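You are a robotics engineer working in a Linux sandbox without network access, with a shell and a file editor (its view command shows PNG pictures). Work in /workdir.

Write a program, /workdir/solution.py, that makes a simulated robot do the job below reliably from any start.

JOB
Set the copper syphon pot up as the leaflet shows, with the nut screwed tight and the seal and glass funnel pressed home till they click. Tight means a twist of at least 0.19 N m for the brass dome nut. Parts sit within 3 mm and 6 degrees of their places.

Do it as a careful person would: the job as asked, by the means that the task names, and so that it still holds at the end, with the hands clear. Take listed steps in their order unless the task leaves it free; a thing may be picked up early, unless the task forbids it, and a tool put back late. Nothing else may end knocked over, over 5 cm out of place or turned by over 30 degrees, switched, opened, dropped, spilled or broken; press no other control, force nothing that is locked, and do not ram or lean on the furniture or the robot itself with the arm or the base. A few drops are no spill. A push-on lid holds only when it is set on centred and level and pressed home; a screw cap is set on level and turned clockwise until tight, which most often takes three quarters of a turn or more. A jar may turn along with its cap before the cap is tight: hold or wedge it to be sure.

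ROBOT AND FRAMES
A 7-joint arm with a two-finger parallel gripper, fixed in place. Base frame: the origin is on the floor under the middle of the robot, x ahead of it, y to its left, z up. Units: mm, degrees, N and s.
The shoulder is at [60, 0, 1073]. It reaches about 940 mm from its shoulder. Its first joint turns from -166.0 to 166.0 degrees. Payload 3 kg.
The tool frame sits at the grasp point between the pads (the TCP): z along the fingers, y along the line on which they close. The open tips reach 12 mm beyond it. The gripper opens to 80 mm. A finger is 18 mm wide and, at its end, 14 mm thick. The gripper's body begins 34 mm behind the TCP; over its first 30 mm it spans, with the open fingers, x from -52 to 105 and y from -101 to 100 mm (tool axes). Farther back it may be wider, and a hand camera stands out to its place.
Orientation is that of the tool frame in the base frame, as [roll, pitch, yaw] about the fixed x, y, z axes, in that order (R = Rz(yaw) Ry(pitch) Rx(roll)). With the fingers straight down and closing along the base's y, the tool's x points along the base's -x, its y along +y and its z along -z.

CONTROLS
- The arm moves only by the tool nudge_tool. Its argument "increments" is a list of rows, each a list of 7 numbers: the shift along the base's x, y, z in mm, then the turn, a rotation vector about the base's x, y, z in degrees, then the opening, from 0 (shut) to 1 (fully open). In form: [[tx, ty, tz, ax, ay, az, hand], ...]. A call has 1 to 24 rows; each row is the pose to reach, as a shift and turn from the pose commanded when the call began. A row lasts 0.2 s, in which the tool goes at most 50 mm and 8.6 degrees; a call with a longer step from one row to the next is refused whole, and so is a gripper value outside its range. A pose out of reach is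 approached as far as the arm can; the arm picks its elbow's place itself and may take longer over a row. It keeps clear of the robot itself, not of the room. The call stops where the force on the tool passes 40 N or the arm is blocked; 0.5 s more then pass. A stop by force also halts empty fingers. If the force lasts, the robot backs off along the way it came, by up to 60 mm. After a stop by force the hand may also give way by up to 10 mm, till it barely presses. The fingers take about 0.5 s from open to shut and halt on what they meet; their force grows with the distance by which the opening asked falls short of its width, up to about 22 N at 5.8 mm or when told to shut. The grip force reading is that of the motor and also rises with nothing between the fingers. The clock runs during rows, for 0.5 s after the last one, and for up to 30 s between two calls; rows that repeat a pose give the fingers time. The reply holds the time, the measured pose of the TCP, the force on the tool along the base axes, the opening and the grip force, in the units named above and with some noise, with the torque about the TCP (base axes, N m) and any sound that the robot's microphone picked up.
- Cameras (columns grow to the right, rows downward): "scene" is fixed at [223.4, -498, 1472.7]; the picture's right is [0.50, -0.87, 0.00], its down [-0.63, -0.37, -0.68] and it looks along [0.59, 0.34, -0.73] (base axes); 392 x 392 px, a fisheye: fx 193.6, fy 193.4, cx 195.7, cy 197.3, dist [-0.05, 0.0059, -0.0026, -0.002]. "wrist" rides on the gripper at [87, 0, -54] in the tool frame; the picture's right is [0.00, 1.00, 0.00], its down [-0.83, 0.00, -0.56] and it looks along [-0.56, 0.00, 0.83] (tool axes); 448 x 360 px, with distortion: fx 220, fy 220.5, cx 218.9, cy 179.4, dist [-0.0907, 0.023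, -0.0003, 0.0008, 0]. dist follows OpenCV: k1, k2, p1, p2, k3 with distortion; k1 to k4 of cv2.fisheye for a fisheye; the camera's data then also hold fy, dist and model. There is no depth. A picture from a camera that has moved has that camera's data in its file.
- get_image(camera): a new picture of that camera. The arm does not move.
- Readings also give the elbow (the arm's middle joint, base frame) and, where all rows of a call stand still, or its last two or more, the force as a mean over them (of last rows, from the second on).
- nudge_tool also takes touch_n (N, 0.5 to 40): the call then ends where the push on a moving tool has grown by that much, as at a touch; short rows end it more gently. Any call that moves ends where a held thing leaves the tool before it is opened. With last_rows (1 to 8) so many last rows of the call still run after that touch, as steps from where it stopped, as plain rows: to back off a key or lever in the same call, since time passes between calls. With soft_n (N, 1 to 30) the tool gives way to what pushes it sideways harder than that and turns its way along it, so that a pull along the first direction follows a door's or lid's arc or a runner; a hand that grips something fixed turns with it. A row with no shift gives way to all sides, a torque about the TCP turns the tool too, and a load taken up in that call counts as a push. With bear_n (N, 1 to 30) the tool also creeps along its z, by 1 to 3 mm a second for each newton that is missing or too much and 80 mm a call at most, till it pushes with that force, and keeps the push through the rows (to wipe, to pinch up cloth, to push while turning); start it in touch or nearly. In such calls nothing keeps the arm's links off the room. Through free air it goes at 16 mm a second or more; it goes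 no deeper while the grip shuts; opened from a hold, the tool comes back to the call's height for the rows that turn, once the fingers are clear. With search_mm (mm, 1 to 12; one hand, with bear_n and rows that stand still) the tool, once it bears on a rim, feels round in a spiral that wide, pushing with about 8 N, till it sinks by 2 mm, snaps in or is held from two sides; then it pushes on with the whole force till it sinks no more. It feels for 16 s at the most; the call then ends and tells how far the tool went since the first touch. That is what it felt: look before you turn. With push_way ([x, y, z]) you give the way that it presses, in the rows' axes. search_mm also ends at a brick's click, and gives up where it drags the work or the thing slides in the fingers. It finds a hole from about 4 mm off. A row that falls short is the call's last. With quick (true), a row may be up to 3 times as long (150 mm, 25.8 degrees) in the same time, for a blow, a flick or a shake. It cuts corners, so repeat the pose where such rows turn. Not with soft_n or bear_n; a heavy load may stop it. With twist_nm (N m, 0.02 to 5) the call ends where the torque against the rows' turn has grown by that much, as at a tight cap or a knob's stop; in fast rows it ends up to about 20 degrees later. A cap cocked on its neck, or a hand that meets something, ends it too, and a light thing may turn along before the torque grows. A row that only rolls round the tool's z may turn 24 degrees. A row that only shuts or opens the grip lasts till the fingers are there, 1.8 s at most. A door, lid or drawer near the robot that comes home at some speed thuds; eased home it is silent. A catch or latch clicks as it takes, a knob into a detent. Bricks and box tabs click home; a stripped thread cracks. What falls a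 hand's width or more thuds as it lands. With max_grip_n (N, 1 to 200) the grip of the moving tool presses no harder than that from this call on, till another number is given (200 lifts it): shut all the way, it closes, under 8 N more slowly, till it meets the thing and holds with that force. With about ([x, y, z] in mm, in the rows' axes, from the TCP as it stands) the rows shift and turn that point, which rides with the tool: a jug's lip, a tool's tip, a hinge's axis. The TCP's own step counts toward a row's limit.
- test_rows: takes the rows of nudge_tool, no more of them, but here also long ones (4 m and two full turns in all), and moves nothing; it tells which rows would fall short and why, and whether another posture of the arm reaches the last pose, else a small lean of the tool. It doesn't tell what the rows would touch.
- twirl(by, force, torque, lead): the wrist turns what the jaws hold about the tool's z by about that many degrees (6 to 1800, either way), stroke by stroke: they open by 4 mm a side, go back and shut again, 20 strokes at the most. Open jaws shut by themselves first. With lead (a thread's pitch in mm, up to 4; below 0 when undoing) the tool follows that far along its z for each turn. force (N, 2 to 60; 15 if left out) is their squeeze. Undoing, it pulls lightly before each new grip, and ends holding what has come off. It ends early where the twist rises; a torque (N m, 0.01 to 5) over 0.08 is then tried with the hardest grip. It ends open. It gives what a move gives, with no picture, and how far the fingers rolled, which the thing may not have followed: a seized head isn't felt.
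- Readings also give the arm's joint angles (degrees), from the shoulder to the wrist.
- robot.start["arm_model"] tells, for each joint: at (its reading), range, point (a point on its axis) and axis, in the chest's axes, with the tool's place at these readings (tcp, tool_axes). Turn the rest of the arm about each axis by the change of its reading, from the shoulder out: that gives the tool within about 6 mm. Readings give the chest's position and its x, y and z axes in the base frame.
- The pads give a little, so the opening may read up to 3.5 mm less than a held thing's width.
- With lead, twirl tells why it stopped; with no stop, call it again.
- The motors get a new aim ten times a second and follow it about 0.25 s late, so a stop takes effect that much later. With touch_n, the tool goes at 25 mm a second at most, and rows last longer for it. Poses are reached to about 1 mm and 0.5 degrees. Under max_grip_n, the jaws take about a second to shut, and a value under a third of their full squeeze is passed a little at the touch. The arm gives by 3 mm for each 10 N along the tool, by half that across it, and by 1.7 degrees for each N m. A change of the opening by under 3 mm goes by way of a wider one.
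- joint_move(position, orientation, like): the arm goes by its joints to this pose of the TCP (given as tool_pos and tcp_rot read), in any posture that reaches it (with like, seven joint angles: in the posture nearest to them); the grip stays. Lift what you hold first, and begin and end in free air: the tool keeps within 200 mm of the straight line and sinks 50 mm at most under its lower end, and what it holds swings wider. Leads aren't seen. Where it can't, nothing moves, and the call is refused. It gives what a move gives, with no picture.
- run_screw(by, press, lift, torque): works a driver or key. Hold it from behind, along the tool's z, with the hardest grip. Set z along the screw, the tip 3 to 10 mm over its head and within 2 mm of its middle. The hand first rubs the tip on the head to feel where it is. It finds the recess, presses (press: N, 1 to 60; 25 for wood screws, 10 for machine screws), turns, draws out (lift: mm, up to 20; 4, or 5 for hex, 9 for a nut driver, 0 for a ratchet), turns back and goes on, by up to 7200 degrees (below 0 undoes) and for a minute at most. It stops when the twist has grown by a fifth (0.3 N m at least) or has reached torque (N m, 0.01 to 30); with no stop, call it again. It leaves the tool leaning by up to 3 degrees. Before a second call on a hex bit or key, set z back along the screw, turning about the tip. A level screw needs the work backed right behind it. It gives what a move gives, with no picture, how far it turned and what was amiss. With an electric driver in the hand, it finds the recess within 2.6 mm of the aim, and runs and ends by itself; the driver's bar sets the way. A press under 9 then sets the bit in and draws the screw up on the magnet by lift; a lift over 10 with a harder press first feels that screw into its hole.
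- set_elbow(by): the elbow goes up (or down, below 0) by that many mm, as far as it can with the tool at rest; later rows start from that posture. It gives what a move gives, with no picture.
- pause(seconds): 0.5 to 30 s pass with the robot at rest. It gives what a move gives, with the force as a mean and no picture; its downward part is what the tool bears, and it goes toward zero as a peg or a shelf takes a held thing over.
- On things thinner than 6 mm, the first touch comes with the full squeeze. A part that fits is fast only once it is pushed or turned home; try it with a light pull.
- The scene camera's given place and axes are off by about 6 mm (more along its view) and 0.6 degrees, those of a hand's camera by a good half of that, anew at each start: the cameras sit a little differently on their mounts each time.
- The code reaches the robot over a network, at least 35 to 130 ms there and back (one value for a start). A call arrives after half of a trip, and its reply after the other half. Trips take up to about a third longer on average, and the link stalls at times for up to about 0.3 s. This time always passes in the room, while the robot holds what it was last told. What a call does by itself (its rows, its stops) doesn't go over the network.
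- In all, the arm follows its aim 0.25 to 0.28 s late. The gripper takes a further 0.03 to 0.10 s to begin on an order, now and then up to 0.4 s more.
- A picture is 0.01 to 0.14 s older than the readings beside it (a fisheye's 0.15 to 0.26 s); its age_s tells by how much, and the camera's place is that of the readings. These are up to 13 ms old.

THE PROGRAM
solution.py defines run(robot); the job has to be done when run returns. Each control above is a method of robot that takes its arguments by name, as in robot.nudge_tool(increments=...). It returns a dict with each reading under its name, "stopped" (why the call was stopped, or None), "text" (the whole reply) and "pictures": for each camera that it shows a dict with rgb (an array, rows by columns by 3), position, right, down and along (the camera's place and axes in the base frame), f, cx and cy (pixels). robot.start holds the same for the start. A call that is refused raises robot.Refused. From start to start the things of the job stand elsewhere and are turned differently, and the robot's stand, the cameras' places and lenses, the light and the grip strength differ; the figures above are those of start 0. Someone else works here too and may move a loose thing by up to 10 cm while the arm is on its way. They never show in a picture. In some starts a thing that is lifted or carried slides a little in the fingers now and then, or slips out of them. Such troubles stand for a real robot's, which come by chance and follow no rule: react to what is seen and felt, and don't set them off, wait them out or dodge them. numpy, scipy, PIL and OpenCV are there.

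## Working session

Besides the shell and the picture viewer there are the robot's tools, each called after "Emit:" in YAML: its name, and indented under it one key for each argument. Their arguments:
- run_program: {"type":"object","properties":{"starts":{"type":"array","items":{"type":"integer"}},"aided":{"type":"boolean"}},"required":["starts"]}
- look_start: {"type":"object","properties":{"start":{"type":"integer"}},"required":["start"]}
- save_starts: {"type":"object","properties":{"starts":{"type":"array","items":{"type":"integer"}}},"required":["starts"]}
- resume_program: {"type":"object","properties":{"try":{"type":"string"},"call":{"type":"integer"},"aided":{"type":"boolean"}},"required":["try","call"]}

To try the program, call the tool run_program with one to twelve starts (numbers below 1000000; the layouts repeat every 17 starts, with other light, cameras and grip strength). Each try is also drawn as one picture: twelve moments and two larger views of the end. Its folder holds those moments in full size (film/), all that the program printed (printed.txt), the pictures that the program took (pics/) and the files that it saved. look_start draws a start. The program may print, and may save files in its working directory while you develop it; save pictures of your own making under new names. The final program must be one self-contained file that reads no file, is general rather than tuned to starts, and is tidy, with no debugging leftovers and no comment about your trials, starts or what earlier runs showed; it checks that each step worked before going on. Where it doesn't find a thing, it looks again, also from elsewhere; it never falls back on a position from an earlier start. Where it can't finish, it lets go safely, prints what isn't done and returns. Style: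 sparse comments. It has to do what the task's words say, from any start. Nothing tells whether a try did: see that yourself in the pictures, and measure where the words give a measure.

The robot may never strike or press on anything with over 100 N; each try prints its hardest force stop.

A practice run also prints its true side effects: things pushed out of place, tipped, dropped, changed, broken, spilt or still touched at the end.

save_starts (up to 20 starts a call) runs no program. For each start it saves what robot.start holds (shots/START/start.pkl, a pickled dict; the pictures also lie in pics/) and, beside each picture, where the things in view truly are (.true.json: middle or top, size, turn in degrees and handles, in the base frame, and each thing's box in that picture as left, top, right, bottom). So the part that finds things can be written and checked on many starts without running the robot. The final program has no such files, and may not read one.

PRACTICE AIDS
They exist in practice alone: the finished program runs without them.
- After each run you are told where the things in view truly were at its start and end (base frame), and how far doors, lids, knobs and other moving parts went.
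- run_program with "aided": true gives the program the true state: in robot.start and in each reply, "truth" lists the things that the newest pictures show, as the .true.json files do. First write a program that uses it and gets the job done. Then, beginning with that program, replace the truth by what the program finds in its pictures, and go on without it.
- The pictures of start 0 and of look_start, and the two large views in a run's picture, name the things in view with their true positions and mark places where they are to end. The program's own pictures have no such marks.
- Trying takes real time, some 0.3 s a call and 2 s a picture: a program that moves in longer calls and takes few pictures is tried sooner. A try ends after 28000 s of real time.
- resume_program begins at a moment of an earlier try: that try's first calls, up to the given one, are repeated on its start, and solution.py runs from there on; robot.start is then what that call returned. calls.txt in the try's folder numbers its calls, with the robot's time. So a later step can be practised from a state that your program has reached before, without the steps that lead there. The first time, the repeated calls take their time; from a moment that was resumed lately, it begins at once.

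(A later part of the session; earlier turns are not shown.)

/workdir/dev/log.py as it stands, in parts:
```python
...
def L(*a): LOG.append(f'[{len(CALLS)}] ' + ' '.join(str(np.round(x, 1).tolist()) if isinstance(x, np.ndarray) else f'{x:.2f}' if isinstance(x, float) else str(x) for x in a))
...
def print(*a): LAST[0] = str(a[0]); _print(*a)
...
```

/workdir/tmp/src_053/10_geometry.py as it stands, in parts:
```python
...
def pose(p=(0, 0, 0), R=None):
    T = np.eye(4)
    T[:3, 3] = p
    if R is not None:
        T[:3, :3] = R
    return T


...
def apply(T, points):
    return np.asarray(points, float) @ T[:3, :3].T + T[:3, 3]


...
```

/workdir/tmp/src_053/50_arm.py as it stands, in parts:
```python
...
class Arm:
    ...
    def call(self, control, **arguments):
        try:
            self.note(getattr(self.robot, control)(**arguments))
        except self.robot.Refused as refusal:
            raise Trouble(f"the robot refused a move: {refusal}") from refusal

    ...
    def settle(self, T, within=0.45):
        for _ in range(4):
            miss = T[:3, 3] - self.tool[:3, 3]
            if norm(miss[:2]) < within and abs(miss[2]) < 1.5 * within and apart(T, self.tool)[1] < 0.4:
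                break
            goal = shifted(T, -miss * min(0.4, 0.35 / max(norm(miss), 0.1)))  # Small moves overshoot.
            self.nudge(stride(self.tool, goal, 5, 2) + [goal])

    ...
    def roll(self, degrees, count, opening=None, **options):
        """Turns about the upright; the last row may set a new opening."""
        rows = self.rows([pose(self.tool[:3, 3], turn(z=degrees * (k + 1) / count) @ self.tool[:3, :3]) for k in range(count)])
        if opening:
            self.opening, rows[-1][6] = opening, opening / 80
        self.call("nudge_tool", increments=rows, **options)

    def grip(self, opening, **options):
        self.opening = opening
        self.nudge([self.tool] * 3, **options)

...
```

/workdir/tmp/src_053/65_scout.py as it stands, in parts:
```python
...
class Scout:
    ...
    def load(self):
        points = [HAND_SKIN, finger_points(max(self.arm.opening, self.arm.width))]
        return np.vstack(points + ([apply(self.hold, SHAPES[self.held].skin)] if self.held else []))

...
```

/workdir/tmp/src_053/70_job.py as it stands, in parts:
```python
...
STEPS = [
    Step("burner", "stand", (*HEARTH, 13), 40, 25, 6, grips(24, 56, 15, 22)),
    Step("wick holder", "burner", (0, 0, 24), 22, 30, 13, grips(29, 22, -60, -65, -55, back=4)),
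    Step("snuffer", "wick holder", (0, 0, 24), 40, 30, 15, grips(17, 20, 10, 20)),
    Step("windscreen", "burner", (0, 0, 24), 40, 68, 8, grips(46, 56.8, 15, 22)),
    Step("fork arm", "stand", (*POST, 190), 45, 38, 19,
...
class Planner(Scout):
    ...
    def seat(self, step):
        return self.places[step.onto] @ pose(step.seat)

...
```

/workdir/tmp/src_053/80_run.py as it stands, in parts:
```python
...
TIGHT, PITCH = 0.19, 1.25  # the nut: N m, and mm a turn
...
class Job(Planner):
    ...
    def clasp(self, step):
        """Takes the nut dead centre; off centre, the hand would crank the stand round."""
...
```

```bash
cd /workdir && sed -n 690,850p solution.py; grep -n "twirl" runs/053_start1032/calls.txt | cut -c1-250
```

```text
                         *(wrist - a * along + b * across for a, b in offsets), points[3]])

    def stretch(self, T):
        """How far the wrist is from the shoulder with the tool at T."""
        d = apply(T, (0, 0, -207)) - self.shoulder
        along = d @ T[:3, 2]
        return np.hypot(np.sqrt(d @ d - along ** 2) - 88, along)


# ---------------------------------------------------------------- moving the arm

class Failure(Exception):
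    """The job cannot go on."""


class Trouble(Failure):
    """A step did not go as it should, and may be tried again."""


class Lost(Trouble):
    """A search for a thing has come to nothing."""


class Slipped(Failure):
    """The hand lost what it held."""


class Arm:
    def __init__(self, robot):
        self.robot, self.chain = robot, Chain(robot.start)
        self.holding, self.clicks, self.popped = False, 0, False
        self.note(robot.start)
        self.opening = self.width
        camera = robot.start["pictures"]["wrist"]
        axes = Rotation.from_matrix(np.array([camera["right"], camera["down"], camera["along"]]).T)
        self.mount = inv(self.tool) @ pose(camera["position"], axes.as_matrix())

    def note(self, reply):
        self.reply, self.stopped = reply, reply["stopped"] or ""
        self.tool = pose(reply["tool_pos"], Rotation.from_euler("xyz", reply["tcp_rot"], degrees=True).as_matrix())
        self.width, self.joints = reply["width"], np.array(reply["joint angles"])
        self.force = np.array(reply.get("mean force", reply["wrist_force"]))
        sounds = str(reply.get("heard"))
        self.clicks += sounds.count("snap") + sounds.count("click") - sounds.count("pop")
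        self.popped |= "pop" in sounds
        if self.holding and (self.width < 1.5 or "left the tool" in self.stopped):
            self.holding = False
            raise Slipped("it slipped out of the fingers")

    def call(self, control, **arguments):
        try:
            self.note(getattr(self.robot, control)(**arguments))
        except self.robot.Refused as refusal:
            raise Trouble(f"the robot refused a move: {refusal}") from refusal

    def rows(self, poses):
        hand = float(np.clip(self.opening / 80, 0, 1))
        return [[*(T[:3, 3] - self.tool[:3, 3]).tolist(), *rotvec(T[:3, :3] @ self.tool[:3, :3].T).tolist(), hand]
                for T in poses]

    def nudge(self, poses, **options):
        self.call("nudge_tool", increments=self.rows(poses), **options)

    def check_free(self):
        if self.stopped:
            raise Trouble("the arm was stopped: " + self.stopped)

    def go(self, *stops, step=45.0, **options):
        poses = [T for A, B in zip((self.tool, *stops), stops) for T in stride(A, B, step, 7.5, eased=True)]
        for k in range(0, len(poses), 22):
            self.nudge(poses[k:k + 22], **options)
            self.check_free()
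        distance, angle = apart(self.tool, stops[-1])
        if distance > 8 or angle > 4:
            raise Trouble("the arm fell short")

    def swing(self, q):
        """Changes posture in short legs, so that the hand's way is known."""
        for leg in np.linspace(self.joints, q, int(abs(q - self.joints).max() / 50) + 2)[1:]:
            T = self.chain.forward(leg)[0]
            angles = Rotation.from_matrix(T[:3, :3]).as_euler("xyz", degrees=True)
            self.call("joint_move", position=T[:3, 3].tolist(), orientation=angles.tolist(), like=leg.tolist())
            self.check_free()

    def settle(self, T, within=0.45):
        for _ in range(4):
            miss = T[:3, 3] - self.tool[:3, 3]
            if norm(miss[:2]) < within and abs(miss[2]) < 1.5 * within and apart(T, self.tool)[1] < 0.4:
                break
            goal = shifted(T, -miss * min(0.4, 0.35 / max(norm(miss), 0.1)))  # Small moves overshoot.
            self.nudge(stride(self.tool, goal, 5, 2) + [goal])

    def feel(self, T, force, step=2.0):
        """Moves toward T till something pushes back; tells whether it did."""
        while norm(T[:3, 3] - self.tool[:3, 3]) > 1.5:
            poses = stride(self.tool, T, step)
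            self.nudge(poses[:24], touch_n=force)
            if self.stopped or len(poses) <= 24:
                break
        return bool(self.stopped)

    def bear(self, force, **options):
        self.nudge([self.tool] * 8, bear_n=force, push_way=[0, 0, -1], **options)

    def ease(self):
        for _ in range(5):
            if self.force[2] < 1.5:
                break
            self.nudge([raised(self.tool, self.force[2] / 3)] * 3)

    def roll(self, degrees, count, opening=None, **options):
        """Turns about the upright; the last row may set a new opening."""
        rows = self.rows([pose(self.tool[:3, 3], turn(z=degrees * (k + 1) / count) @ self.tool[:3, :3]) for k in range(count)])
        if opening:
            self.opening, rows[-1][6] = opening, opening / 80
        self.call("nudge_tool", increments=rows, **options)

    def grip(self, opening, **options):
        self.opening = opening
        self.nudge([self.tool] * 3, **options)

    def weigh(self):
        self.call("pause", seconds=0.8)
        return self.force

    def look(self):
        self.weigh()
        picture = self.robot.get_image(camera="wrist")["pictures"]["wrist"]
        return View(picture, self.tool, self.width, self.mount)


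# ---------------------------------------------------------------- keeping clear

BACKDROP = Shape(Prism([[(135, 0), (520, 0), (520, 290), (290, 290)]], -30, 450, axes=(1, 2, 0)),
                 Prism([[(290, 0), (520, 0), (520, 290), (290, 290)]], -400, -30, axes=(1, 2, 0)))


class Bench:
    """What stands on the table, and how much room it leaves the arm."""

    def __init__(self, chain):
        self.chain, self.places, self.table = chain, {}, TABLE_HEIGHT

    def things(self, *skip):
        return [(SHAPES[name], place) for name, place in self.places.items() if name not in skip]

    def vacant(self, name, spots):
        """Which spots have the table, the stand or the board right under them, and leave room for this thing."""
        free, borne = np.ones(len(spots), bool), spots[:, 2] < self.table + 1
        if "stand" in self.places and name != "stand":
            free = BACKDROP.distance(apply(inv(self.places["stand"]), spots + 5 * UP)) > 0
        for shape, place in self.things(name):
            local = apply(inv(place), spots)
            if shape.round:
                free &= (norm(local[:, :2]) > shape.hi[0] + 5) | (local[:, 2] < -10)
            else:
                free &= shape.distance(local + 5 * UP) > 3
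                borne |= (shape.distance(local - 2 * UP) < 0) & (shape.distance(local + 2 * UP) > 1)
        return free & borne

    def gap(self, points, skip=(), girth=None):
214:214 428.7 s twirl
215:215 488.1 s twirl
218:218 521.1 s twirl
```

```bash
cd /workdir && sed -n 205,360p runs/053_start1032/calls.txt | awk '{printf "%s ", $0; if (NR%5==0) print ""}' | cut -c1-200; cat dev/log.py; for d in runs/053_start10*; do echo $d $(grep -c twirl $d/calls.txt) $(awk '/twirl/{t=$1} END{print t}' $d/calls.txt); done
```

```text
205 349.8 s nudge_tool 206 351.7 s nudge_tool 207 353.0 s pause 208 353.0 s get_image 209 355.3 s nudge_tool 
210 357.5 s nudge_tool 211 358.6 s nudge_tool 212 359.8 s nudge_tool 213 360.9 s nudge_tool 214 428.7 s twirl 
215 488.1 s twirl 216 489.1 s nudge_tool 217 490.1 s nudge_tool 218 521.1 s twirl 219 521.9 s nudge_tool 
220 523.2 s pause 221 523.2 s get_image 222 524.7 s nudge_tool 223 526.7 s nudge_tool 224 531.1 s nudge_tool 
225 532.4 s pause 226 532.5 s get_image 227 533.5 s nudge_tool 228 534.9 s nudge_tool 229 536.4 s nudge_tool 
230 541.2 s nudge_tool 231 542.5 s pause 232 542.5 s get_image 233 543.6 s nudge_tool 234 544.9 s nudge_tool 
235 547.0 s nudge_tool 236 551.8 s nudge_tool 237 553.1 s pause 238 553.1 s get_image 239 554.6 s nudge_tool 
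240 555.5 s nudge_tool 241 556.5 s nudge_tool 242 557.4 s nudge_tool 243 558.4 s nudge_tool 244 559.4 s nudge_tool 
245 560.3 s nudge_tool 246 561.3 s nudge_tool 247 562.2 s nudge_tool 248 563.2 s nudge_tool 249 564.1 s nudge_tool 
250 565.1 s nudge_tool 251 566.4 s nudge_tool 252 568.4 s nudge_tool 253 569.7 s pause 254 569.8 s get_image 
255 570.8 s nudge_tool 256 571.8 s nudge_tool 257 572.7 s nudge_tool 258 573.7 s nudge_tool 259 575.0 s nudge_tool 
260 576.6 s nudge_tool 261 581.1 s nudge_tool 262 582.5 s pause 263 582.5 s get_image 264 583.5 s nudge_tool 
265 584.9 s nudge_tool 266 587.0 s nudge_tool 267 591.5 s nudge_tool 268 592.9 s pause 269 592.9 s get_image 
270 593.9 s nudge_tool 271 594.9 s nudge_tool 272 596.2 s nudge_tool 273 597.2 s nudge_tool 274 599.3 s nudge_tool 
275 604.0 s nudge_tool 276 605.4 s pause 277 605.4 s get_image 278 606.4 s nudge_tool 279 607.8 s nudge_tool 
280 608.7 s nudge_tool 281 609.7 s nudge_tool 282 610.6 s nudge_tool 283 611.6 s nudge_tool 284 612.6 s nudge_tool 
285 613.5 s nudge_tool 286 614.5 s nudge_tool 287 615.4 s nudge_tool 288 616.4 s nudge_tool 289 617.4 s nudge_tool 
290 618.7 s nudge_tool 291 620.7 s nudge_tool 292 622.0 s pause 293 622.0 s get_image 294 623.5 s nudge_tool 
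295 625.0 s nudge_tool 296 629.6 s nudge_tool 297 630.9 s pause 298 631.0 s get_image 299 632.0 s nudge_tool 
300 633.0 s nudge_tool 301 634.3 s nudge_tool 302 635.3 s nudge_tool 303 636.8 s nudge_tool 304 641.6 s nudge_tool 
305 642.9 s pause 306 643.0 s get_image 307 644.0 s nudge_tool 308 645.0 s nudge_tool 309 645.9 s nudge_tool 
310 647.3 s nudge_tool 311 648.2 s nudge_tool 312 649.8 s nudge_tool 313 654.5 s nudge_tool 314 655.9 s pause 
315 655.9 s get_image 316 657.0 s nudge_tool 317 657.9 s nudge_tool 318 659.3 s nudge_tool 319 660.2 s nudge_tool 
320 661.2 s nudge_tool 321 662.1 s nudge_tool 322 663.1 s nudge_tool 323 664.1 s nudge_tool 324 665.1 s nudge_tool 
325 666.1 s nudge_tool 326 667.0 s nudge_tool 327 668.0 s nudge_tool 328 668.9 s nudge_tool 329 670.3 s nudge_tool 
330 672.2 s nudge_tool 331 673.6 s pause 332 673.6 s get_image 333 674.7 s nudge_tool 334 676.0 s nudge_tool 
335 677.6 s nudge_tool 336 682.1 s nudge_tool 337 683.5 s pause 338 683.5 s get_image 339 685.0 s nudge_tool 
340 687.0 s nudge_tool 341 691.6 s nudge_tool 342 693.0 s pause 343 693.0 s get_image 344 694.0 s nudge_tool 
345 695.0 s nudge_tool 346 696.4 s nudge_tool 347 697.9 s nudge_tool 348 702.7 s nudge_tool 349 704.0 s pause 
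350 704.0 s get_image 351 705.1 s nudge_tool 352 706.0 s nudge_tool 353 707.0 s nudge_tool 354 708.0 s nudge_tool 
355 709.3 s nudge_tool 356 710.3 s nudge_tool 357 711.2 s nudge_tool 358 712.2 s nudge_tool 359 713.2 s nudge_tool 
360 714.1 s nudge_tool 


# ---- dev logging
import pickle, os, time, traceback
SHOTS, CALLS, TRUTH, LABEL, LOG, FRESH = [], [], {}, [''], [], []
KEY = {'holder': 'wick holder', 'arm': 'fork arm'}
def short(n): n = n.split()[-1]; return KEY.get(n, n)
def L(*a): LOG.append(f'[{len(CALLS)}] ' + ' '.join(str(np.round(x, 1).tolist()) if isinstance(x, np.ndarray) else f'{x:.2f}' if isinstance(x, float) else str(x) for x in a))
class Spy:
    def __init__(s, robot):
        s._r = robot; s.start = robot.start; s.Refused = robot.Refused; s.last = robot.start; s._truth(robot.start)
    def _truth(s, r):
        if r.get('truth') is not None: FRESH[:] = [short(t['name']) for t in r['truth']]
        for t in r.get('truth') or []: TRUTH[short(t['name'])] = t
    def __getattr__(s, n):
        f = getattr(s._r, n)
        def g(**kw):
            r = f(**kw); s._truth(r)
            if n == 'get_image':
                SHOTS.append(dict(name=LABEL[0], pic=r['pictures'][kw['camera']], p=np.array(s.last['tool_pos']), R=Rotation.from_euler('xyz', s.last['tcp_rot'], degrees=True).as_matrix(), width=s.last['width'], truth=dict(TRUTH), fresh=[t['name'] for t in r.get('truth') or []], call=len(CALLS),
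                                  mount=JOB[0].arm.mount, places=dict(JOB[0].places), held=JOB[0].held, hold=JOB[0].hold))
                L('  shot', len(SHOTS) - 1)
            elif 'tool_pos' in r: s.last = r
            CALLS.append((n, LABEL[0], kw, {k: v for k, v in r.items() if k not in ('pictures', 'truth')}))
            opts = {k: v for k, v in kw.items() if k not in ('increments', 'push_way', 'camera', 'seconds')}
            if r.get('stopped') or r.get('heard') or 'bear_n' in kw or n in ('twirl', 'joint_move'):
                L('  ', n, opts if n != 'joint_move' else '', r['tool_pos'], 'F', r.get('mean force', r['wrist_force']), 'w', r['width'], (r.get('stopped') or '')[:70], r.get('heard') or '', r.get('fingers rolled', ''))
            return r
        return g
JOB = []
def err(name, T):
    if name not in FRESH or T is None: return 'no truth'
    t = TRUTH[name]; d = apply(T, SHAPES[name].middle) - t['centre']
    return f"err {d.round(1).tolist()} tilt {tilt(T):.1f}/{t['tilt']}" + ('' if SHAPES[name].round else f" yaw {heading(T[:3, 0]):.1f}/{t['yaw']}")
def hook(cls, name, after=None, before=None):
    f = getattr(cls, name)
    def g(s, *a, **k):
        if before: before(s, *a, **k)
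        r = f(s, *a, **k)
        if after: after(s, r, *a, **k)
        return r
    setattr(cls, name, g)
QS = []
LAST = ['']
_print = print
def print(*a): LAST[0] = str(a[0]); _print(*a)
def qs(): r = ' '.join(f'{q:.2f}' for q in QS[-8:]); QS.clear(); return 'q ' + r
def lab(x):
    def f(s, step, *a, **k): LABEL[0] = step.name + ' ' + x; L('==', LABEL[0], LAST[0] if x == 'REGROUP' else '', 't', s.arm.reply['time_s'])
    return f
hook(Scout, 'fit', lambda s, r, *a, **k: QS.append(r[1]))
hook(Scout, 'settle_on', lambda s, r, name, *a: L('see', name, err(name, r) if r is not None else 'NONE', qs()))
hook(Scout, 'seek', before=lambda s, n, *g: L('SEEK', n))
def fits(n, r): return '; '.join(f"{q:.2f} t{tilt(T):.0f} h{heading(T[:3, 2]):.0f} " + str((apply(T, SHAPES[n].middle) - TRUTH[n]['centre'] if n in TRUTH else T[:3, 3]).round().astype(int).tolist()).replace(' ', '') for q, T in r[:5])
hook(Scout, 'sightings', lambda s, r, n, v, a, reach, *x, **k: reach > 30 and (L('sight', n, TRUTH.get(n, {}).get('tilt'), fits(n, r)), qs()))
hook(Scout, 'judge', lambda s, r, n, *a: (L('judge', n, TRUTH.get(n, {}).get('tilt'), fits(n, r)), qs()))
hook(Job, 'set_down', before=lab('set_down'))
hook(Scout, 'survey', lambda s, r: L('table', s.bench.table, err('stand', s.places['stand'])))
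hook(Job, 'pick', lambda s, r, st: L('picked', s.arm.width, 'lean', s.grip.lean, 'back', s.grip.back, 'at', float(s.grip.point[2]), 'yaws', s.grip.yaws, 'yaw', facing(s.arm.tool), qs()), lab('pick'))
hook(Job, 'place', before=lab('place'))
hook(Job, 'regroup', before=lab('REGROUP'))
hook(Job, 'measure_hold', lambda s, r, v: L('hold', err(s.held, v.tool @ s.hold), s.hold[:3, 3], qs()))
hook(Job, 'follow', lambda s, r, n, v: L('follow', n, err(n, s.places[n]), qs()))
hook(Arm, 'roll', lambda s, r, d, *a, **k: L('roll', float(d), 'moment', s.reply['moment'][2], 'grip', s.reply['grip_force'], 'q7', s.joints[6], s.tool[:3, 3]))
hook(Job, 'reach_depth', lambda s, r, st: L('depth after', s.shortfall(st)), lambda s, st: L('depth', s.shortfall(st), 'off', ((s.arm.tool @ s.hold) - s.seat(st))[:2, 3]))
hook(Job, 'release', lambda s, r, st: L('placed', err(st.name, s.places[st.name]), 'off seat', (s.places[st.name] - s.seat(st))[:3, 3], qs(), *([err('fork arm', s.places['fork arm']), 'nutyaw', TRUTH.get('nut', {}).get('yaw')] if st.name == 'nut' else [])), lambda s, st: L('release', s.shortfall(st)))
hook(Job, 'clasp', lambda s, r, st: L('clasp', s.arm.tool[:3, 3], s.arm.force, 'nutyaw', TRUTH.get('nut', {}).get('yaw'), TRUTH.get('stand', {}).get('yaw')))
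hook(Job, 'tighten', before=lambda s, st: L('nut yaw before', TRUTH.get('nut', {}).get('yaw')))
hook(Job, '__init__', lambda s, r, robot: JOB.append(s))
_run = run
def run(robot):
    t = time.time()
    try: _run(Spy(robot))
    except Exception: L(traceback.format_exc()); print(traceback.format_exc()[-600:])
    finally:
        L('real', time.time() - t, 'cpu', time.process_time())
        open('log.txt', 'w').write('\n'.join(LOG) + '\n')
        for x in SHOTS: x['pic'] = dict(x['pic'], rgb=cv2.imencode('.webp', np.asarray(x['pic']['rgb']), [cv2.IMWRITE_WEBP_QUALITY, 101])[1])
        pickle.dump(SHOTS, open('shots.pkl', 'wb')); pickle.dump(CALLS, open('calls.pkl', 'wb'))
runs/053_start1027 3 329
runs/053_start1028 3 230
runs/053_start1029 3 192
runs/053_start1030 3 206
runs/053_start1031 3 196
runs/053_start1032 3 218
runs/053_start1033 3 212
runs/053_start1034 3 212
runs/053_start1035 3 271
runs/053_start1036 3 230
runs/053_start1037 3 203
runs/053_start1038 3 209
```

```bash
cd /workdir && ls dev tmp | head -150 | tr '\n' ' '; cat dev/build.sh; grep -n "twirl" runs/052_start1017/printed.txt | cut -c1-600
```

```text
dev: ba.py base.py build.sh calls.py drop.py drop2.py e1.py e2.py e3.py e4.py e5.py e6.py ed.py forkyaw.py geo.py globey.py hits.py kin.py last.py lay.py load.py log.py p.sh rect.py shapes.py show.py slide2.py slides.py stir.py strip.py sum.py t_all.py t_back.py t_chain.py t_col.py t_corner.py t_cover.py t_fall.py t_filter.py t_follow.py t_fork.py t_judge.py t_judge2.py t_judge3.py t_judge4.py t_lid.py t_lid2.py t_mix.py t_multi.py t_plan.py t_plan2.py t_rack.py t_right.py t_scan.py t_shift.py t_stir.py t_stock.py t_tilt.py t_turn.py t_x.py t_x2.py t_x3.py t_x4.py tune.py unused.py x1.py x2.py x3.py x4.py x5.py x6.py x_pop.py x_stir.py  tmp: W5.pkl a.py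 a.txt a1.py b.py b.txt bad12.png c.py cal.pkl cal2.pkl cases.pkl e.py f0.png f1.png f2.png final_046.py final_048.py final_050.py final_051.py final_053.py j0.txt j1.txt j2.txt j3.txt judge0.pkl judge1.pkl p1.txt p2.txt s.png s2.png sol_039.py solution_042.py src_034 src_036 src_038 src_042 src_045 src_047 src_051 src_053 w0.png w1.png #!/bin/bash
cd /workdir; cat src/[1-8]*.py $@ > solution.py; python3 -c "import solution" && wc -l solution.py
```

```bash
cd /workdir && for s in 1017 1016; do echo == $s; awk '/nut yaw before/,/placed/' runs/052_start$s/log.txt | grep -v "shot\|follow" | cut -c1-190 | head -70; done; python3 - <<'E'
import pickle
for s in (1017,1016):
    C=pickle.load(open(f'runs/052_start{s}/calls.pkl','rb'))
    for c in C:
        if c[0]=='twirl': print(c[3]['text'][:700].replace('\n',' | '));print()
E
```

```text
== 1017
[194] nut yaw before -163.00
[195]    twirl {'by': 1000, 'force': 20, 'torque': 0.22, 'lead': 1.25} [488.7, 538.8, 969.1] F [-0.01, 0.15, -0.07] w 39.40   1000.00
[196]    twirl {'by': 1000, 'force': 20, 'torque': 0.22, 'lead': 1.25} [488.7, 539.7, 966.1] F [-0.22, -0.27, -0.18] w 40.10   990.00
[201]    twirl {'by': 1000, 'force': 20, 'torque': 0.22, 'lead': 1.25} [488.9, 539.1, 965.7] F [-0.15, 0.07, 0.15] w 39.00   420.00
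[202]    twirl {'by': 1000, 'force': 20, 'torque': 0.22, 'lead': 1.25} [489.1, 539.1, 965.6] F [-0.09, -0.04, 0.2] w 38.80   650.00
[207] clasp [488.9, 539.3, 964.0] [0.0, 0.1, 0.1] nutyaw -95.00 -45.00
[208] roll -100.00 moment -0.01 grip 0.10 q7 72.40 [489.5, 539.8, 964.2]
[214] clasp [488.9, 539.1, 963.6] [1.1, -0.3, 1.0] nutyaw -96.00 -45.00
[215] roll -100.00 moment 0.02 grip 0.10 q7 70.60 [489.7, 538.5, 963.5]
[220] clasp [489.0, 539.4, 964.3] [-0.1, -0.2, 0.0] nutyaw -97.00 -46.00
[221] roll -100.00 moment 0.01 grip 0.10 q7 70.40 [489.2, 539.2, 964.0]
[226] clasp [488.8, 540.1, 964.1] [0.1, 0.5, 0.2] nutyaw -97.00 -46.00
[227] roll -3.00 moment 0.17 grip 23.00 q7 -21.70 [488.8, 540.1, 964.2]
[228] roll -3.00 moment 0.06 grip 22.40 q7 -18.90 [488.9, 540.2, 964.5]
[229] roll -3.00 moment 0.08 grip 22.90 q7 -15.90 [488.9, 540.2, 964.6]
[230] roll -3.00 moment 0.10 grip 23.50 q7 -13.30 [488.7, 539.7, 964.7]
[231] roll -3.00 moment 0.12 grip 23.50 q7 -10.60 [488.6, 539.4, 964.7]
[232] roll -3.00 moment 0.19 grip 23.10 q7 -8.00 [488.7, 539.6, 964.5]
[233] roll -3.00 moment 0.11 grip 23.00 q7 -4.90 [488.7, 539.8, 964.7]
[234] roll -3.00 moment 0.06 grip 22.40 q7 -2.10 [488.8, 539.9, 964.8]
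[235] roll -3.00 moment -0.04 grip 23.10 q7 1.00 [488.8, 540.1, 965.1]
[236] roll -3.00 moment -0.01 grip 23.50 q7 3.60 [488.6, 539.8, 965.1]
[241] clasp [488.7, 539.8, 964.2] [0.0, 0.1, -0.1] nutyaw -97.00 -46.00
[242] roll -100.00 moment -0.04 grip 0.10 q7 66.50 [489.2, 539.4, 964.5]
[250] clasp [488.9, 540.0, 963.4] [-2.2, -1.7, 0.0] nutyaw -98.00 -46.00
[251] roll -100.00 moment 0.00 grip 0.10 q7 69.80 [489.2, 539.8, 964.2]
[256] clasp [489.0, 540.3, 964.0] [-0.7, -0.2, 0.3] nutyaw -98.00 -46.00
[257] roll -100.00 moment 0.02 grip 0.00 q7 70.00 [488.6, 540.0, 964.1]
[264] clasp [488.5, 539.2, 962.9] [-0.5, -0.0, 0.1] nutyaw -98.00 -46.00
[265] roll -3.00 moment 0.17 grip 23.50 q7 -22.10 [488.5, 539.3, 962.9]
[266] roll -3.00 moment 0.06 grip 23.10 q7 -18.70 [488.4, 539.1, 963.0]
[267] roll -3.00 moment 0.01 grip 22.70 q7 -15.70 [488.8, 539.8, 963.1]
[268] roll -3.00 moment 0.08 grip 23.70 q7 -13.20 [488.9, 540.3, 963.2]
[269] roll -3.00 moment 0.13 grip 23.10 q7 -10.60 [488.9, 540.8, 963.3]
[270] roll -3.00 moment 0.18 grip 22.90 q7 -7.70 [488.9, 540.9, 963.4]
[271] roll -3.00 moment 0.15 grip 23.40 q7 -4.90 [489.0, 540.9, 963.6]
[272] roll -3.00 moment 0.04 grip 22.70 q7 -1.80 [489.0, 541.0, 963.7]
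[273] roll -3.00 moment 0.02 grip 23.00 q7 1.10 [488.9, 540.6, 963.7]
[274] roll -3.00 moment 0.02 grip 23.30 q7 3.70 [488.6, 540.1, 963.7]
[282] clasp [488.5, 540.4, 963.9] [0.1, 0.0, 0.2] nutyaw -98.00 -46.00
[283] roll -100.00 moment 0.03 grip 0.10 q7 66.60 [488.5, 541.3, 963.8]
[289] clasp [488.6, 539.9, 963.6] [0.0, 0.1, 0.1] nutyaw -99.00 -46.00
[290] roll -100.00 moment 0.03 grip 0.10 q7 70.00 [489.1, 540.0, 963.6]
[298] clasp [488.7, 539.7, 964.2] [0.8, 0.6, -0.1] nutyaw -99.00 -46.00
[299] roll -100.00 moment 0.01 grip 0.10 q7 70.50 [488.6, 540.9, 963.2]
[304] clasp [488.7, 540.1, 964.2] [-0.2, 0.1, -0.0] nutyaw -99.00 -46.00
[305] roll -3.00 moment 0.21 grip 22.90 q7 -22.00 [488.7, 540.3, 964.1]
[305] release 0.30
[309] see nut err [-0.1, -0.3, -0.0] tilt 0.0/0 q 0.65 0.64 0.21 0.67
[309] placed err [-0.1, -0.3, -0.0] tilt 0.0/0 off seat [0.7, 0.7, 0.0] q  err [-0.1, 0.2, 0.4] tilt 0.0/0 yaw -48.3/-49.0 nutyaw -100.00
== 1016
[189] nut yaw before -144.00
[190]    twirl {'by': 1000, 'force': 20, 'torque': 0.22, 'lead': 1.25} [494.1, 533.8, 967.6] F [0.09, -0.16, -0.08] w 39.10   910.00
[191]    twirl {'by': 1000, 'force': 20, 'torque': 0.22, 'lead': 1.25} [494.0, 533.6, 963.7] F [-0.03, -0.11, 0.06] w 39.10   900.00
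[194]    twirl {'by': 1000, 'force': 20, 'torque': 0.22, 'lead': 1.25} [494.0, 534.1, 966.1] F [-0.05, -0.07, -0.28] w 39.50 the twist at the wrist rose to the torque asked for  329.00
[199] clasp [493.8, 534.3, 963.9] [-0.6, 0.1, 0.0] nutyaw -64.00 -45.00
[200] roll -100.00 moment -0.01 grip 0.10 q7 67.50 [494.4, 535.6, 963.7]
[206] clasp [493.9, 535.3, 964.5] [-1.0, 0.4, 1.5] nutyaw -72.00 -45.00
[207] roll -100.00 moment 0.01 grip 0.00 q7 70.00 [494.5, 535.2, 964.1]
[212] clasp [494.0, 534.5, 963.7] [-0.3, 0.4, 0.4] nutyaw -73.00 -45.00
[213] roll -100.00 moment 0.02 grip 0.00 q7 70.40 [494.4, 534.3, 963.8]
[217] clasp [494.1, 535.1, 964.3] [-0.5, 0.2, 0.4] nutyaw -73.00 -45.00
[218] roll -3.00 moment 0.13 grip 33.10 q7 -21.80 [494.1, 535.0, 964.3]
[219] roll -3.00 moment 0.07 grip 33.00 q7 -18.80 [494.1, 535.1, 964.2]
[220] roll -3.00 moment 0.13 grip 33.30 q7 -16.40 [494.2, 535.2, 964.1]
[221] roll -3.00 moment 0.19 grip 32.80 q7 -13.60 [494.3, 535.6, 964.1]
[222] roll -3.00 moment 0.29 grip 33.20 q7 -11.00 [494.4, 535.6, 964.0]
[222] release 0.40
[227] see nut err [0.2, -0.0, -0.0] tilt 0.0/0 q 0.65 0.65 0.25 0.58
[227] placed err [0.2, -0.0, -0.0] tilt 0.0/0 off seat [0.2, 0.3, 0.0] q  err [0.7, 0.4, 0.4] tilt 0.0/0 yaw -46.7/-47.0 nutyaw -73.00
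time_s: 422.1 | tool_pos: [488.7, 538.8, 969.1] | tcp_rot: [-179.7, 0.9, -142.9] | wrist_force: [-0.5, 0.0, 0.1] | mean force: [-0.01, 0.15, -0.07] | moment: [0.01, 0.0, -0.02] | width: 39.4 | grip_force: 0.0 | joint angles: [38.8, 30.5, 15.4, 92.0, -9.7, 57.9, 20.2] | elbow: [224.6, 161.6, 1305.0] | chest position: [0.1, -0.1, 1073.1] | chest axes: [[1.0, 0.0, 0.0], [0.0, 1.0, 0.0], [0.0, 0.0, 1.0]] | fingers rolled: 1000.0 | strokes: 7

time_s: 482.8 | tool_pos: [488.7, 539.7, 966.1] | tcp_rot: [179.2, 1.2, 126.9] | wrist_force: [-0.8, 0.5, -0.7] | mean force: [-0.22, -0.27, -0.18] | moment: [0.04, -0.02, -0.05] | width: 40.1 | grip_force: 0.0 | joint angles: [51.1, 30.1, 0.8, 91.8, -2.1, 57.6, 106.1] | elbow: [202.2, 179.5, 1303.1] | chest position: [0.1, -0.1, 1073.1] | chest axes: [[1.0, 0.0, 0.0], [0.0, 1.0, 0.0], [0.0, 0.0, 1.0]] | fingers rolled: 990.0 | strokes: 7

time_s: 546.9 | tool_pos: [488.9, 539.1, 965.7] | tcp_rot: [-179.1, 0.5, -120.3] | wrist_force: [0.5, 1.2, 1.3] | mean force: [-0.15, 0.07, 0.15] | moment: [0.02, 0.01, 0.0] | width: 39.0 | grip_force: 0.1 | joint angles: [36.0, 31.4, 19.0, 91.8, -12.5, 58.3, -0.8] | elbow: [234.5, 155.0, 1303.4] | chest position: [0.1, -0.1, 1073.1] | chest axes: [[1.0, 0.0, 0.0], [0.0, 1.0, 0.0], [0.0, 0.0, 1.0]] | fingers rolled: 420.0 | strokes: 7

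time_s: 609.7 | tool_pos: [489.1, 539.1, 965.6] | tcp_rot: [179.8, 0.3, 116.4] | wrist_force: [-0.5, 0.0, -0.6] | mean force: [-0.09, -0.04, 0.2] | moment: [0.02, 0.0, 0.0] | width: 38.8 | grip_force: 0.0 | joint angles: [52.0, 30.4, -0.6, 91.3, -0.1, 58.3, 115.2] | elbow: [203.9, 182.8, 1304.6] | chest position: [0.1, -0.1, 1073.1] | chest axes: [[1.0, 0.0, 0.0], [0.0, 1.0, 0.0], [0.0, 0.0, 1.0]] | fingers rolled: 650.0 | strokes: 8

time_s: 373.9 | tool_pos: [494.1, 533.8, 967.6] | tcp_rot: [-179.8, 0.4, 130.9] | wrist_force: [0.1, -0.1, 0.8] | mean force: [0.09, -0.16, -0.08] | moment: [-0.01, 0.0, -0.05] | width: 39.1 | grip_force: 0.0 | joint angles: [48.3, 30.2, 3.2, 91.2, -2.3, 58.9, 101.4] | elbow: [208.8, 175.6, 1304.8] | chest position: [0.2, -0.0, 1073.0] | chest axes: [[1.0, 0.0, 0.0], [0.0, 1.0, 0.0], [0.0, 0.0, 1.0]] | fingers rolled: 910.0 | strokes: 6

time_s: 433.1 | tool_pos: [494.0, 533.6, 963.7] | tcp_rot: [-179.7, -0.2, 130.1] | wrist_force: [1.0, -0.8, 0.3] | mean force: [-0.03, -0.11, 0.06] | moment: [0.0, 0.0, -0.04] | width: 39.1 | grip_force: 0.1 | joint angles: [49.3, 30.4, 1.8, 91.4, -0.8, 58.4, 101.2] | elbow: [208.4, 180.8, 1305.5] | chest position: [0.2, -0.0, 1073.0] | chest axes: [[1.0, 0.0, 0.0], [0.0, 1.0, 0.0], [0.0, 0.0, 1.0]] | fingers rolled: 900.0 | strokes: 6

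time_s: 481.2 | tool_pos: [494.0, 534.1, 966.1] | tcp_rot: [179.5, -0.1, -141.1] | wrist_force: [-0.4, 0.3, 0.5] | mean force: [-0.05, -0.07, -0.28] | moment: [0.0, 0.01, -0.05] | width: 39.5 | grip_force: 0.0 | joint angles: [37.5, 31.2, 16.0, 91.4, -9.1, 58.8, 17.2] | elbow: [228.9, 159.0, 1299.8] | chest position: [0.2, -0.0, 1073.0] | chest axes: [[1.0, 0.0, 0.0], [0.0, 1.0, 0.0], [0.0, 0.0, 1.0]] | fingers rolled: 329.0 | strokes: 5 | stopped: the twist at the wrist rose to the torque asked for
```

```bash
cd /workdir && cat > dev/x_nut.py <<'E'


STEPS[:] = STEPS[4:6]
def tighten(self, step):
    arm, seated, twist = self.arm, apply(self.seat(step), self.grip.point), 0
    for _ in range(4):
        arm.call("twirl", by=1000, force=20, torque=0.22, lead=PITCH)
        arm.opening = self.grip.wide
        if arm.stopped:
            L('TWIRL', arm.stopped)
            break
        arm.settle(pose((*seated[:2], max(arm.tool[2, 3], seated[2] + 2)), arm.tool[:3, :3]))
    for thr, n in ((0.17, 24), (0.19, 24), (0.21, 24), (0.23, 24), (0.19, 12), (0.21, 12), (0.23, 12), (0.19, 5), (0.21, 5), (0.23, 5), (0.26, 5)):
        self.clasp(step)
        q = arm.joints[6]
        arm.roll(-100 if n < 24 else -60, n, twist_nm=thr)
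        L('TEST', thr, n, 'rolled', arm.joints[6] - q, 'stop:', arm.stopped[:150])
    for _ in range(3):
        self.clasp(step)
        arm.roll(-100, 5, opening=self.grip.wide)
    self.clasp(step)
Job.tighten = tighten
E
dev/build.sh dev/log.py dev/x_nut.py
```

```text
1936 solution.py
```

Emit:
run_program:
  starts: [1032,1017,1016]
  aided: true

```text
start 1032: the program ran to its end; ended at 527 s after 229 calls; force stops 0; side effects: none; picture: runs/054_start1032/film.png
truly, at the start (base frame, mm): copper spirit burner middle [637.0, 379.0, 769.0], turned -44.0 degrees; white wick holder middle [392.0, 687.0, 775.0], turned -40.0 degrees; steel snuffer middle [398.0, 413.0, 761.0], turned -39.0 degrees; steel windscreen middle [698.0, 267.0, 777.0], turned -71.0 degrees; copper fork arm middle [314.0, 582.0, 754.0], turned -46.0 degrees; collared glass globe middle [463.0, 656.0, 818.0], turned -40.0 degrees; white cloth filter middle [337.0, 742.0, 803.0], turned -40.0 degrees; copper syphon lid middle [753.0, 370.0, 764.0], turned -41.0 degrees; round handled stirrer middle [459.0, 723.0, 823.0], turned -40.0 degrees; brass dome nut middle [429.0, 464.0, 761.0], turned -64.0 degrees; red rubber seal middle [526.0, 324.0, 760.0], turned -68.0 degrees; small glass funnel middle [407.0, 745.0, 877.0], turned -40.0 degrees
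truly, at the end (base frame, mm): copper spirit burner middle [637.0, 379.0, 769.0], turned -44.0 degrees; white wick holder middle [392.0, 687.0, 775.0], turned -40.0 degrees; steel snuffer middle [398.0, 413.0, 761.0], turned -39.0 degrees; copper fork arm middle [523.0, 504.0, 944.0], turned -48.0 degrees; collared glass globe middle [463.0, 656.0, 818.0], turned -40.0 degrees; white cloth filter middle [337.0, 742.0, 803.0], turned -40.0 degrees; copper syphon lid middle [753.0, 370.0, 764.0], turned -41.0 degrees; round handled stirrer middle [459.0, 723.0, 823.0], turned -40.0 degrees; brass dome nut middle [494.0, 536.0, 960.0], turned -113.0 degrees; red rubber seal middle [526.0, 324.0, 760.0], turned -68.0 degrees; small glass funnel middle [407.0, 745.0, 877.0], turned -40.0 degrees; walnut syphon stand middle [535.0, 495.0, 854.0], turned -46.0 degrees
nut: it slipped out of the fingers
The syphon pot is set up.

start 1017: the program ran to its end; ended at 497 s after 214 calls; force stops 0; side effects: none; picture: runs/054_start1017/film.png
truly, at the start (base frame, mm): copper spirit burner middle [648.0, 410.0, 769.0], turned -43.0 degrees; white wick holder middle [364.0, 660.0, 775.0], turned -46.0 degrees; steel snuffer middle [475.0, 426.0, 761.0], turned -60.0 degrees; steel windscreen middle [642.0, 259.0, 777.0], turned -67.0 degrees; copper fork arm middle [332.0, 534.0, 754.0], turned -57.0 degrees; collared glass globe middle [431.0, 623.0, 818.0], turned -46.0 degrees; white cloth filter middle [314.0, 720.0, 803.0], turned -46.0 degrees; copper syphon lid middle [768.0, 354.0, 764.0], turned -27.0 degrees; round handled stirrer middle [434.0, 689.0, 823.0], turned -46.0 degrees; brass dome nut middle [430.0, 390.0, 761.0],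 turned -80.0 degrees; red rubber seal middle [494.0, 349.0, 760.0], turned -47.0 degrees; small glass funnel middle [385.0, 717.0, 877.0], turned -46.0 degrees; beech drying board middle [398.0, 674.0, 810.0], turned -46.0 degrees
truly, at the end (base frame, mm): copper spirit burner middle [648.0, 410.0, 769.0], turned -43.0 degrees; white wick holder middle [364.0, 660.0, 775.0], turned -46.0 degrees; steel snuffer middle [475.0, 426.0, 761.0], turned -60.0 degrees; steel windscreen middle [642.0, 259.0, 777.0], turned -67.0 degrees; copper fork arm middle [523.0, 505.0, 944.0], turned -48.0 degrees; collared glass globe middle [431.0, 623.0, 818.0], turned -46.0 degrees; white cloth filter middle [314.0, 720.0, 803.0], turned -46.0 degrees; copper syphon lid middle [768.0, 354.0, 764.0], turned -27.0 degrees; round handled stirrer middle [434.0, 689.0, 823.0], turned -46.0 degrees; brass dome nut middle [494.0, 536.0, 960.0], turned -86.0 degrees; red rubber seal middle [494.0, 349.0, 760.0], turned -47.0 degrees; small glass funnel middle [385.0, 717.0, 877.0], turned -46.0 degrees; walnut syphon stand middle [534.0, 495.0, 854.0], turned -46.0 degrees; beech drying board middle [398.0, 674.0, 810.0], turned -46.0 degrees
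fork arm: it slipped out of the fingers
The syphon pot is set up.

start 1016: the program ran to its end; ended at 475 s after 194 calls; force stops 0; side effects: none; picture: runs/054_start1016/film.png
truly, at the start (base frame, mm): copper spirit burner middle [644.0, 412.0, 769.0], turned -47.0 degrees; white wick holder middle [333.0, 699.0, 775.0], turned -44.0 degrees; steel snuffer middle [477.0, 345.0, 761.0], turned -63.0 degrees; steel windscreen middle [630.0, 281.0, 777.0], turned -72.0 degrees; copper fork arm middle [319.0, 592.0, 754.0], turned -37.0 degrees; collared glass globe middle [401.0, 663.0, 818.0], turned -44.0 degrees; copper syphon lid middle [739.0, 377.0, 764.0], turned -45.0 degrees; round handled stirrer middle [401.0, 730.0, 823.0], turned -44.0 degrees; brass dome nut middle [436.0, 430.0, 761.0], turned -64.0 degrees; red rubber seal middle [528.0, 322.0, 760.0], turned -38.0 degrees; small glass funnel middle [351.0, 756.0, 877.0], turned -44.0 degrees; walnut syphon stand middle [535.0, 493.0, 854.0], turned -45.0 degrees; beech drying board middle [366.0, 714.0, 810.0], turned -44.0 degrees
truly, at the end (base frame, mm): copper spirit burner middle [644.0, 412.0, 769.0], turned -47.0 degrees; white wick holder middle [333.0, 699.0, 775.0], turned -44.0 degrees; steel snuffer middle [477.0, 345.0, 761.0], turned -63.0 degrees; steel windscreen middle [630.0, 281.0, 777.0], turned -72.0 degrees; copper fork arm middle [523.0, 505.0, 944.0], turned -47.0 degrees; collared glass globe middle [401.0, 663.0, 818.0], turned -44.0 degrees; white cloth filter middle [280.0, 757.0, 803.0], turned -44.0 degrees; copper syphon lid middle [739.0, 377.0, 764.0], turned -45.0 degrees; round handled stirrer middle [401.0, 730.0, 823.0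], turned -44.0 degrees; brass dome nut middle [493.0, 537.0, 960.0], turned -14.0 degrees; red rubber seal middle [528.0, 322.0, 760.0], turned -38.0 degrees; small glass funnel middle [351.0, 756.0, 877.0], turned -44.0 degrees; walnut syphon stand middle [533.0, 495.0, 854.0], turned -47.0 degrees
The syphon pot is set up.
```

```bash
cd /workdir && cp tmp/final_053.py solution.py; for s in 1032 1017 1016; do echo == $s; grep "twirl\|TWIRL\|TEST\|clasp\|roll " runs/054_start$s/log.txt | sed -e "s/{'by.*25}//" -e 's/clasp \[[^]]*\] \[[^]]*\]/clasp/' | awk '/roll -/{printf "   m=%s g=%s ", $5,$7; next} /clasp/{printf "\n%s %s", $4,$5; next} {printf " %s", substr($0,1,130)}'; echo; done
```

```text
== 1032
   m=-0.04 g=21.10  [124]    twirl  [493.6, 534.0, 968.7] F [-0.28, -0.18, -0.12] w 38.90   1000.00 [127]    twirl  [493.8, 534.6, 966.1] F [0.11, 0.31, 0.15] w 38.70   1000.00 [128]    twirl  [493.6, 534.7, 966.1] F [-0.15, 0.26, -0.08] w 38.80 the twist at the wrist rose to the torque asked for  87.00 [128] TWIRL the twist at the wrist rose to the torque asked for
-107.00 -45.00   m=-0.09 g=20.70  [136] TEST 0.17 24 rolled 2.50 stop: stopped in row 3: the torque grew by the amount asked; the commanded pose is now the measured
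-107.00 -45.00   m=-0.12 g=20.80  [142] TEST 0.19 24 rolled 49.20 stop: stopped in row 23: the torque grew by the amount asked; the commanded pose is now the measur
-108.00 -45.00   m=-0.12 g=20.90  [148] TEST 0.21 24 rolled 47.20 stop: stopped in row 22: the torque grew by the amount asked; the commanded pose is now the measur
-109.00 -45.00   m=-0.13 g=21.00  [154] TEST 0.23 24 rolled 48.20 stop: stopped in row 22: the torque grew by the amount asked; the commanded pose is now the measur
-110.00 -45.00   m=-0.01 g=20.50  [164] TEST 0.19 12 rolled 8.40 stop: stopped in row 3: the torque grew by the amount asked; the commanded pose is now the measured
-110.00 -45.00   m=-0.02 g=20.30  [170] TEST 0.21 12 rolled 11.90 stop: stopped in row 3: the torque grew by the amount asked; the commanded pose is now the measure
-110.00 -45.00   m=0.00 g=21.40  [176] TEST 0.23 12 rolled 12.50 stop: stopped in row 4: the torque grew by the amount asked; the commanded pose is now the measure
-110.00 -45.00   m=0.15 g=21.50  [184] TEST 0.19 5 rolled 51.70 stop: stopped in row 4: the torque grew by the amount asked; the commanded pose is now the measured
-111.00 -45.00   m=0.02 g=21.00  [190] TEST 0.21 5 rolled 11.30 stop: stopped in row 3: the torque grew by the amount asked; the commanded pose is now the measured
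-110.00 -45.00   m=-0.12 g=20.80  [196] TEST 0.23 5 rolled 50.60 stop: stopped in row 4: the torque grew by the amount asked; the commanded pose is now the measured
-110.00 -45.00   m=0.09 g=21.00  [202] TEST 0.26 5 rolled 50.10 stop: stopped in row 4: the torque grew by the amount asked; the commanded pose is now the measured
-111.00 -45.00   m=0.01 g=0.10 
-111.00 -46.00   m=0.00 g=0.00 
-112.00 -46.00   m=-0.02 g=0.00 
-113.00 -46.00
== 1017
   m=0.02 g=22.40  [108]    twirl  [494.1, 534.3, 968.0] F [-0.04, 0.09, 0.17] w 39.00   1000.00 [109]    twirl  [494.1, 534.2, 964.6] F [-0.19, -0.07, 0.05] w 39.00   980.00 [113]    twirl  [493.7, 534.1, 966.0] F [0.02, 0.23, -0.1] w 39.00 the twist at the wrist rose to the torque asked for  135.00 [113] TWIRL the twist at the wrist rose to the torque asked for
-80.00 -45.00   m=-0.17 g=22.90  [120] TEST 0.17 24 rolled 18.70 stop: stopped in row 10: the torque grew by the amount asked; the commanded pose is now the measur
-80.00 -45.00   m=0.01 g=22.80  [126] TEST 0.19 24 rolled 1.30 stop: stopped in row 3: the torque grew by the amount asked; the commanded pose is now the measured
-80.00 -45.00   m=-0.01 g=23.20  [132] TEST 0.21 24 rolled 3.00 stop: stopped in row 3: the torque grew by the amount asked; the commanded pose is now the measured
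-80.00 -45.00   m=-0.08 g=23.20  [138] TEST 0.23 24 rolled 23.80 stop: stopped in row 12: the torque grew by the amount asked; the commanded pose is now the measur
-81.00 -45.00   m=0.10 g=22.50  [145] TEST 0.19 12 rolled 3.20 stop: stopped in row 2: the torque grew by the amount asked; the commanded pose is now the measured
-81.00 -45.00   m=0.08 g=22.70  [151] TEST 0.21 12 rolled 5.00 stop: stopped in row 3: the torque grew by the amount asked; the commanded pose is now the measured
-81.00 -45.00   m=0.01 g=22.80  [157] TEST 0.23 12 rolled 24.00 stop: stopped in row 5: the torque grew by the amount asked; the commanded pose is now the measure
-82.00 -45.00   m=0.10 g=24.20  [163] TEST 0.19 5 rolled 4.80 stop: stopped in row 2: the torque grew by the amount asked; the commanded pose is now the measured 
-65.00 -45.00   m=0.18 g=22.50  [169] TEST 0.21 5 rolled 24.60 stop: stopped in row 3: the torque grew by the amount asked; the commanded pose is now the measured
-83.00 -45.00   m=0.11 g=22.90  [176] TEST 0.23 5 rolled 27.50 stop: stopped in row 3: the torque grew by the amount asked; the commanded pose is now the measured
-83.00 -45.00   m=0.06 g=23.40  [182] TEST 0.26 5 rolled 30.70 stop: stopped in row 3: the torque grew by the amount asked; the commanded pose is now the measured
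-84.00 -46.00   m=0.01 g=0.10 
-84.00 -46.00   m=-0.01 g=0.10 
-85.00 -46.00   m=0.02 g=0.00 
-86.00 -46.00
== 1016
   m=-0.03 g=33.30  [82]    twirl  [493.7, 534.6, 966.8] F [0.06, 0.02, 0.04] w 39.30   960.00 [87]    twirl  [494.1, 534.2, 963.0] F [-0.05, -0.05, 0.01] w 39.70   890.00 [92]    twirl  [494.1, 534.5, 965.7] F [-0.02, 0.04, 0.22] w 39.20   479.00 [93]    twirl  [493.3, 533.6, 965.8] F [-0.1, 0.19, 0.07] w 40.10 the twist at the wrist rose to the torque asked for  57.00 [93] TWIRL the twist at the wrist rose to the torque asked for
-6.00 -45.00   m=-0.16 g=33.00  [101] TEST 0.17 24 rolled 1.50 stop: stopped in row 3: the torque grew by the amount asked; the commanded pose is now the measured
-5.00 -45.00   m=-0.09 g=32.80  [107] TEST 0.19 24 rolled 0.40 stop: stopped in row 2: the torque grew by the amount asked; the commanded pose is now the measured
-5.00 -45.00   m=-0.09 g=32.90  [113] TEST 0.21 24 rolled 0.90 stop: stopped in row 2: the torque grew by the amount asked; the commanded pose is now the measured
-5.00 -45.00   m=-0.04 g=32.50  [120] TEST 0.23 24 rolled 16.60 stop: stopped in row 8: the torque grew by the amount asked; the commanded pose is now the measure
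-6.00 -45.00   m=-0.18 g=33.40  [128] TEST 0.19 12 rolled 12.30 stop: stopped in row 3: the torque grew by the amount asked; the commanded pose is now the measure
-6.00 -45.00   m=-0.18 g=32.80  [135] TEST 0.21 12 rolled 14.40 stop: stopped in row 3: the torque grew by the amount asked; the commanded pose is now the measure
-6.00 -45.00   m=-0.14 g=32.50  [141] TEST 0.23 12 rolled 15.70 stop: stopped in row 3: the torque grew by the amount asked; the commanded pose is now the measure
-6.00 -45.00   m=-0.09 g=32.80  [147] TEST 0.19 5 rolled 15.70 stop: stopped in row 3: the torque grew by the amount asked; the commanded pose is now the measured
-11.00 -45.00   m=-0.02 g=33.40  [153] TEST 0.21 5 rolled 61.60 stop: stopped in row 4: the torque grew by the amount asked; the commanded pose is now the measured
-12.00 -46.00   m=0.05 g=32.70  [159] TEST 0.23 5 rolled 19.90 stop: stopped in row 3: the torque grew by the amount asked; the commanded pose is now the measured
-11.00 -46.00   m=0.21 g=32.60  [165] TEST 0.26 5 rolled 94.10 stop: 
-12.00 -46.00   m=0.02 g=0.10 
-13.00 -46.00   m=-0.03 g=0.20 
-13.00 -47.00   m=0.01 g=0.10 
-14.00 -47.00
```

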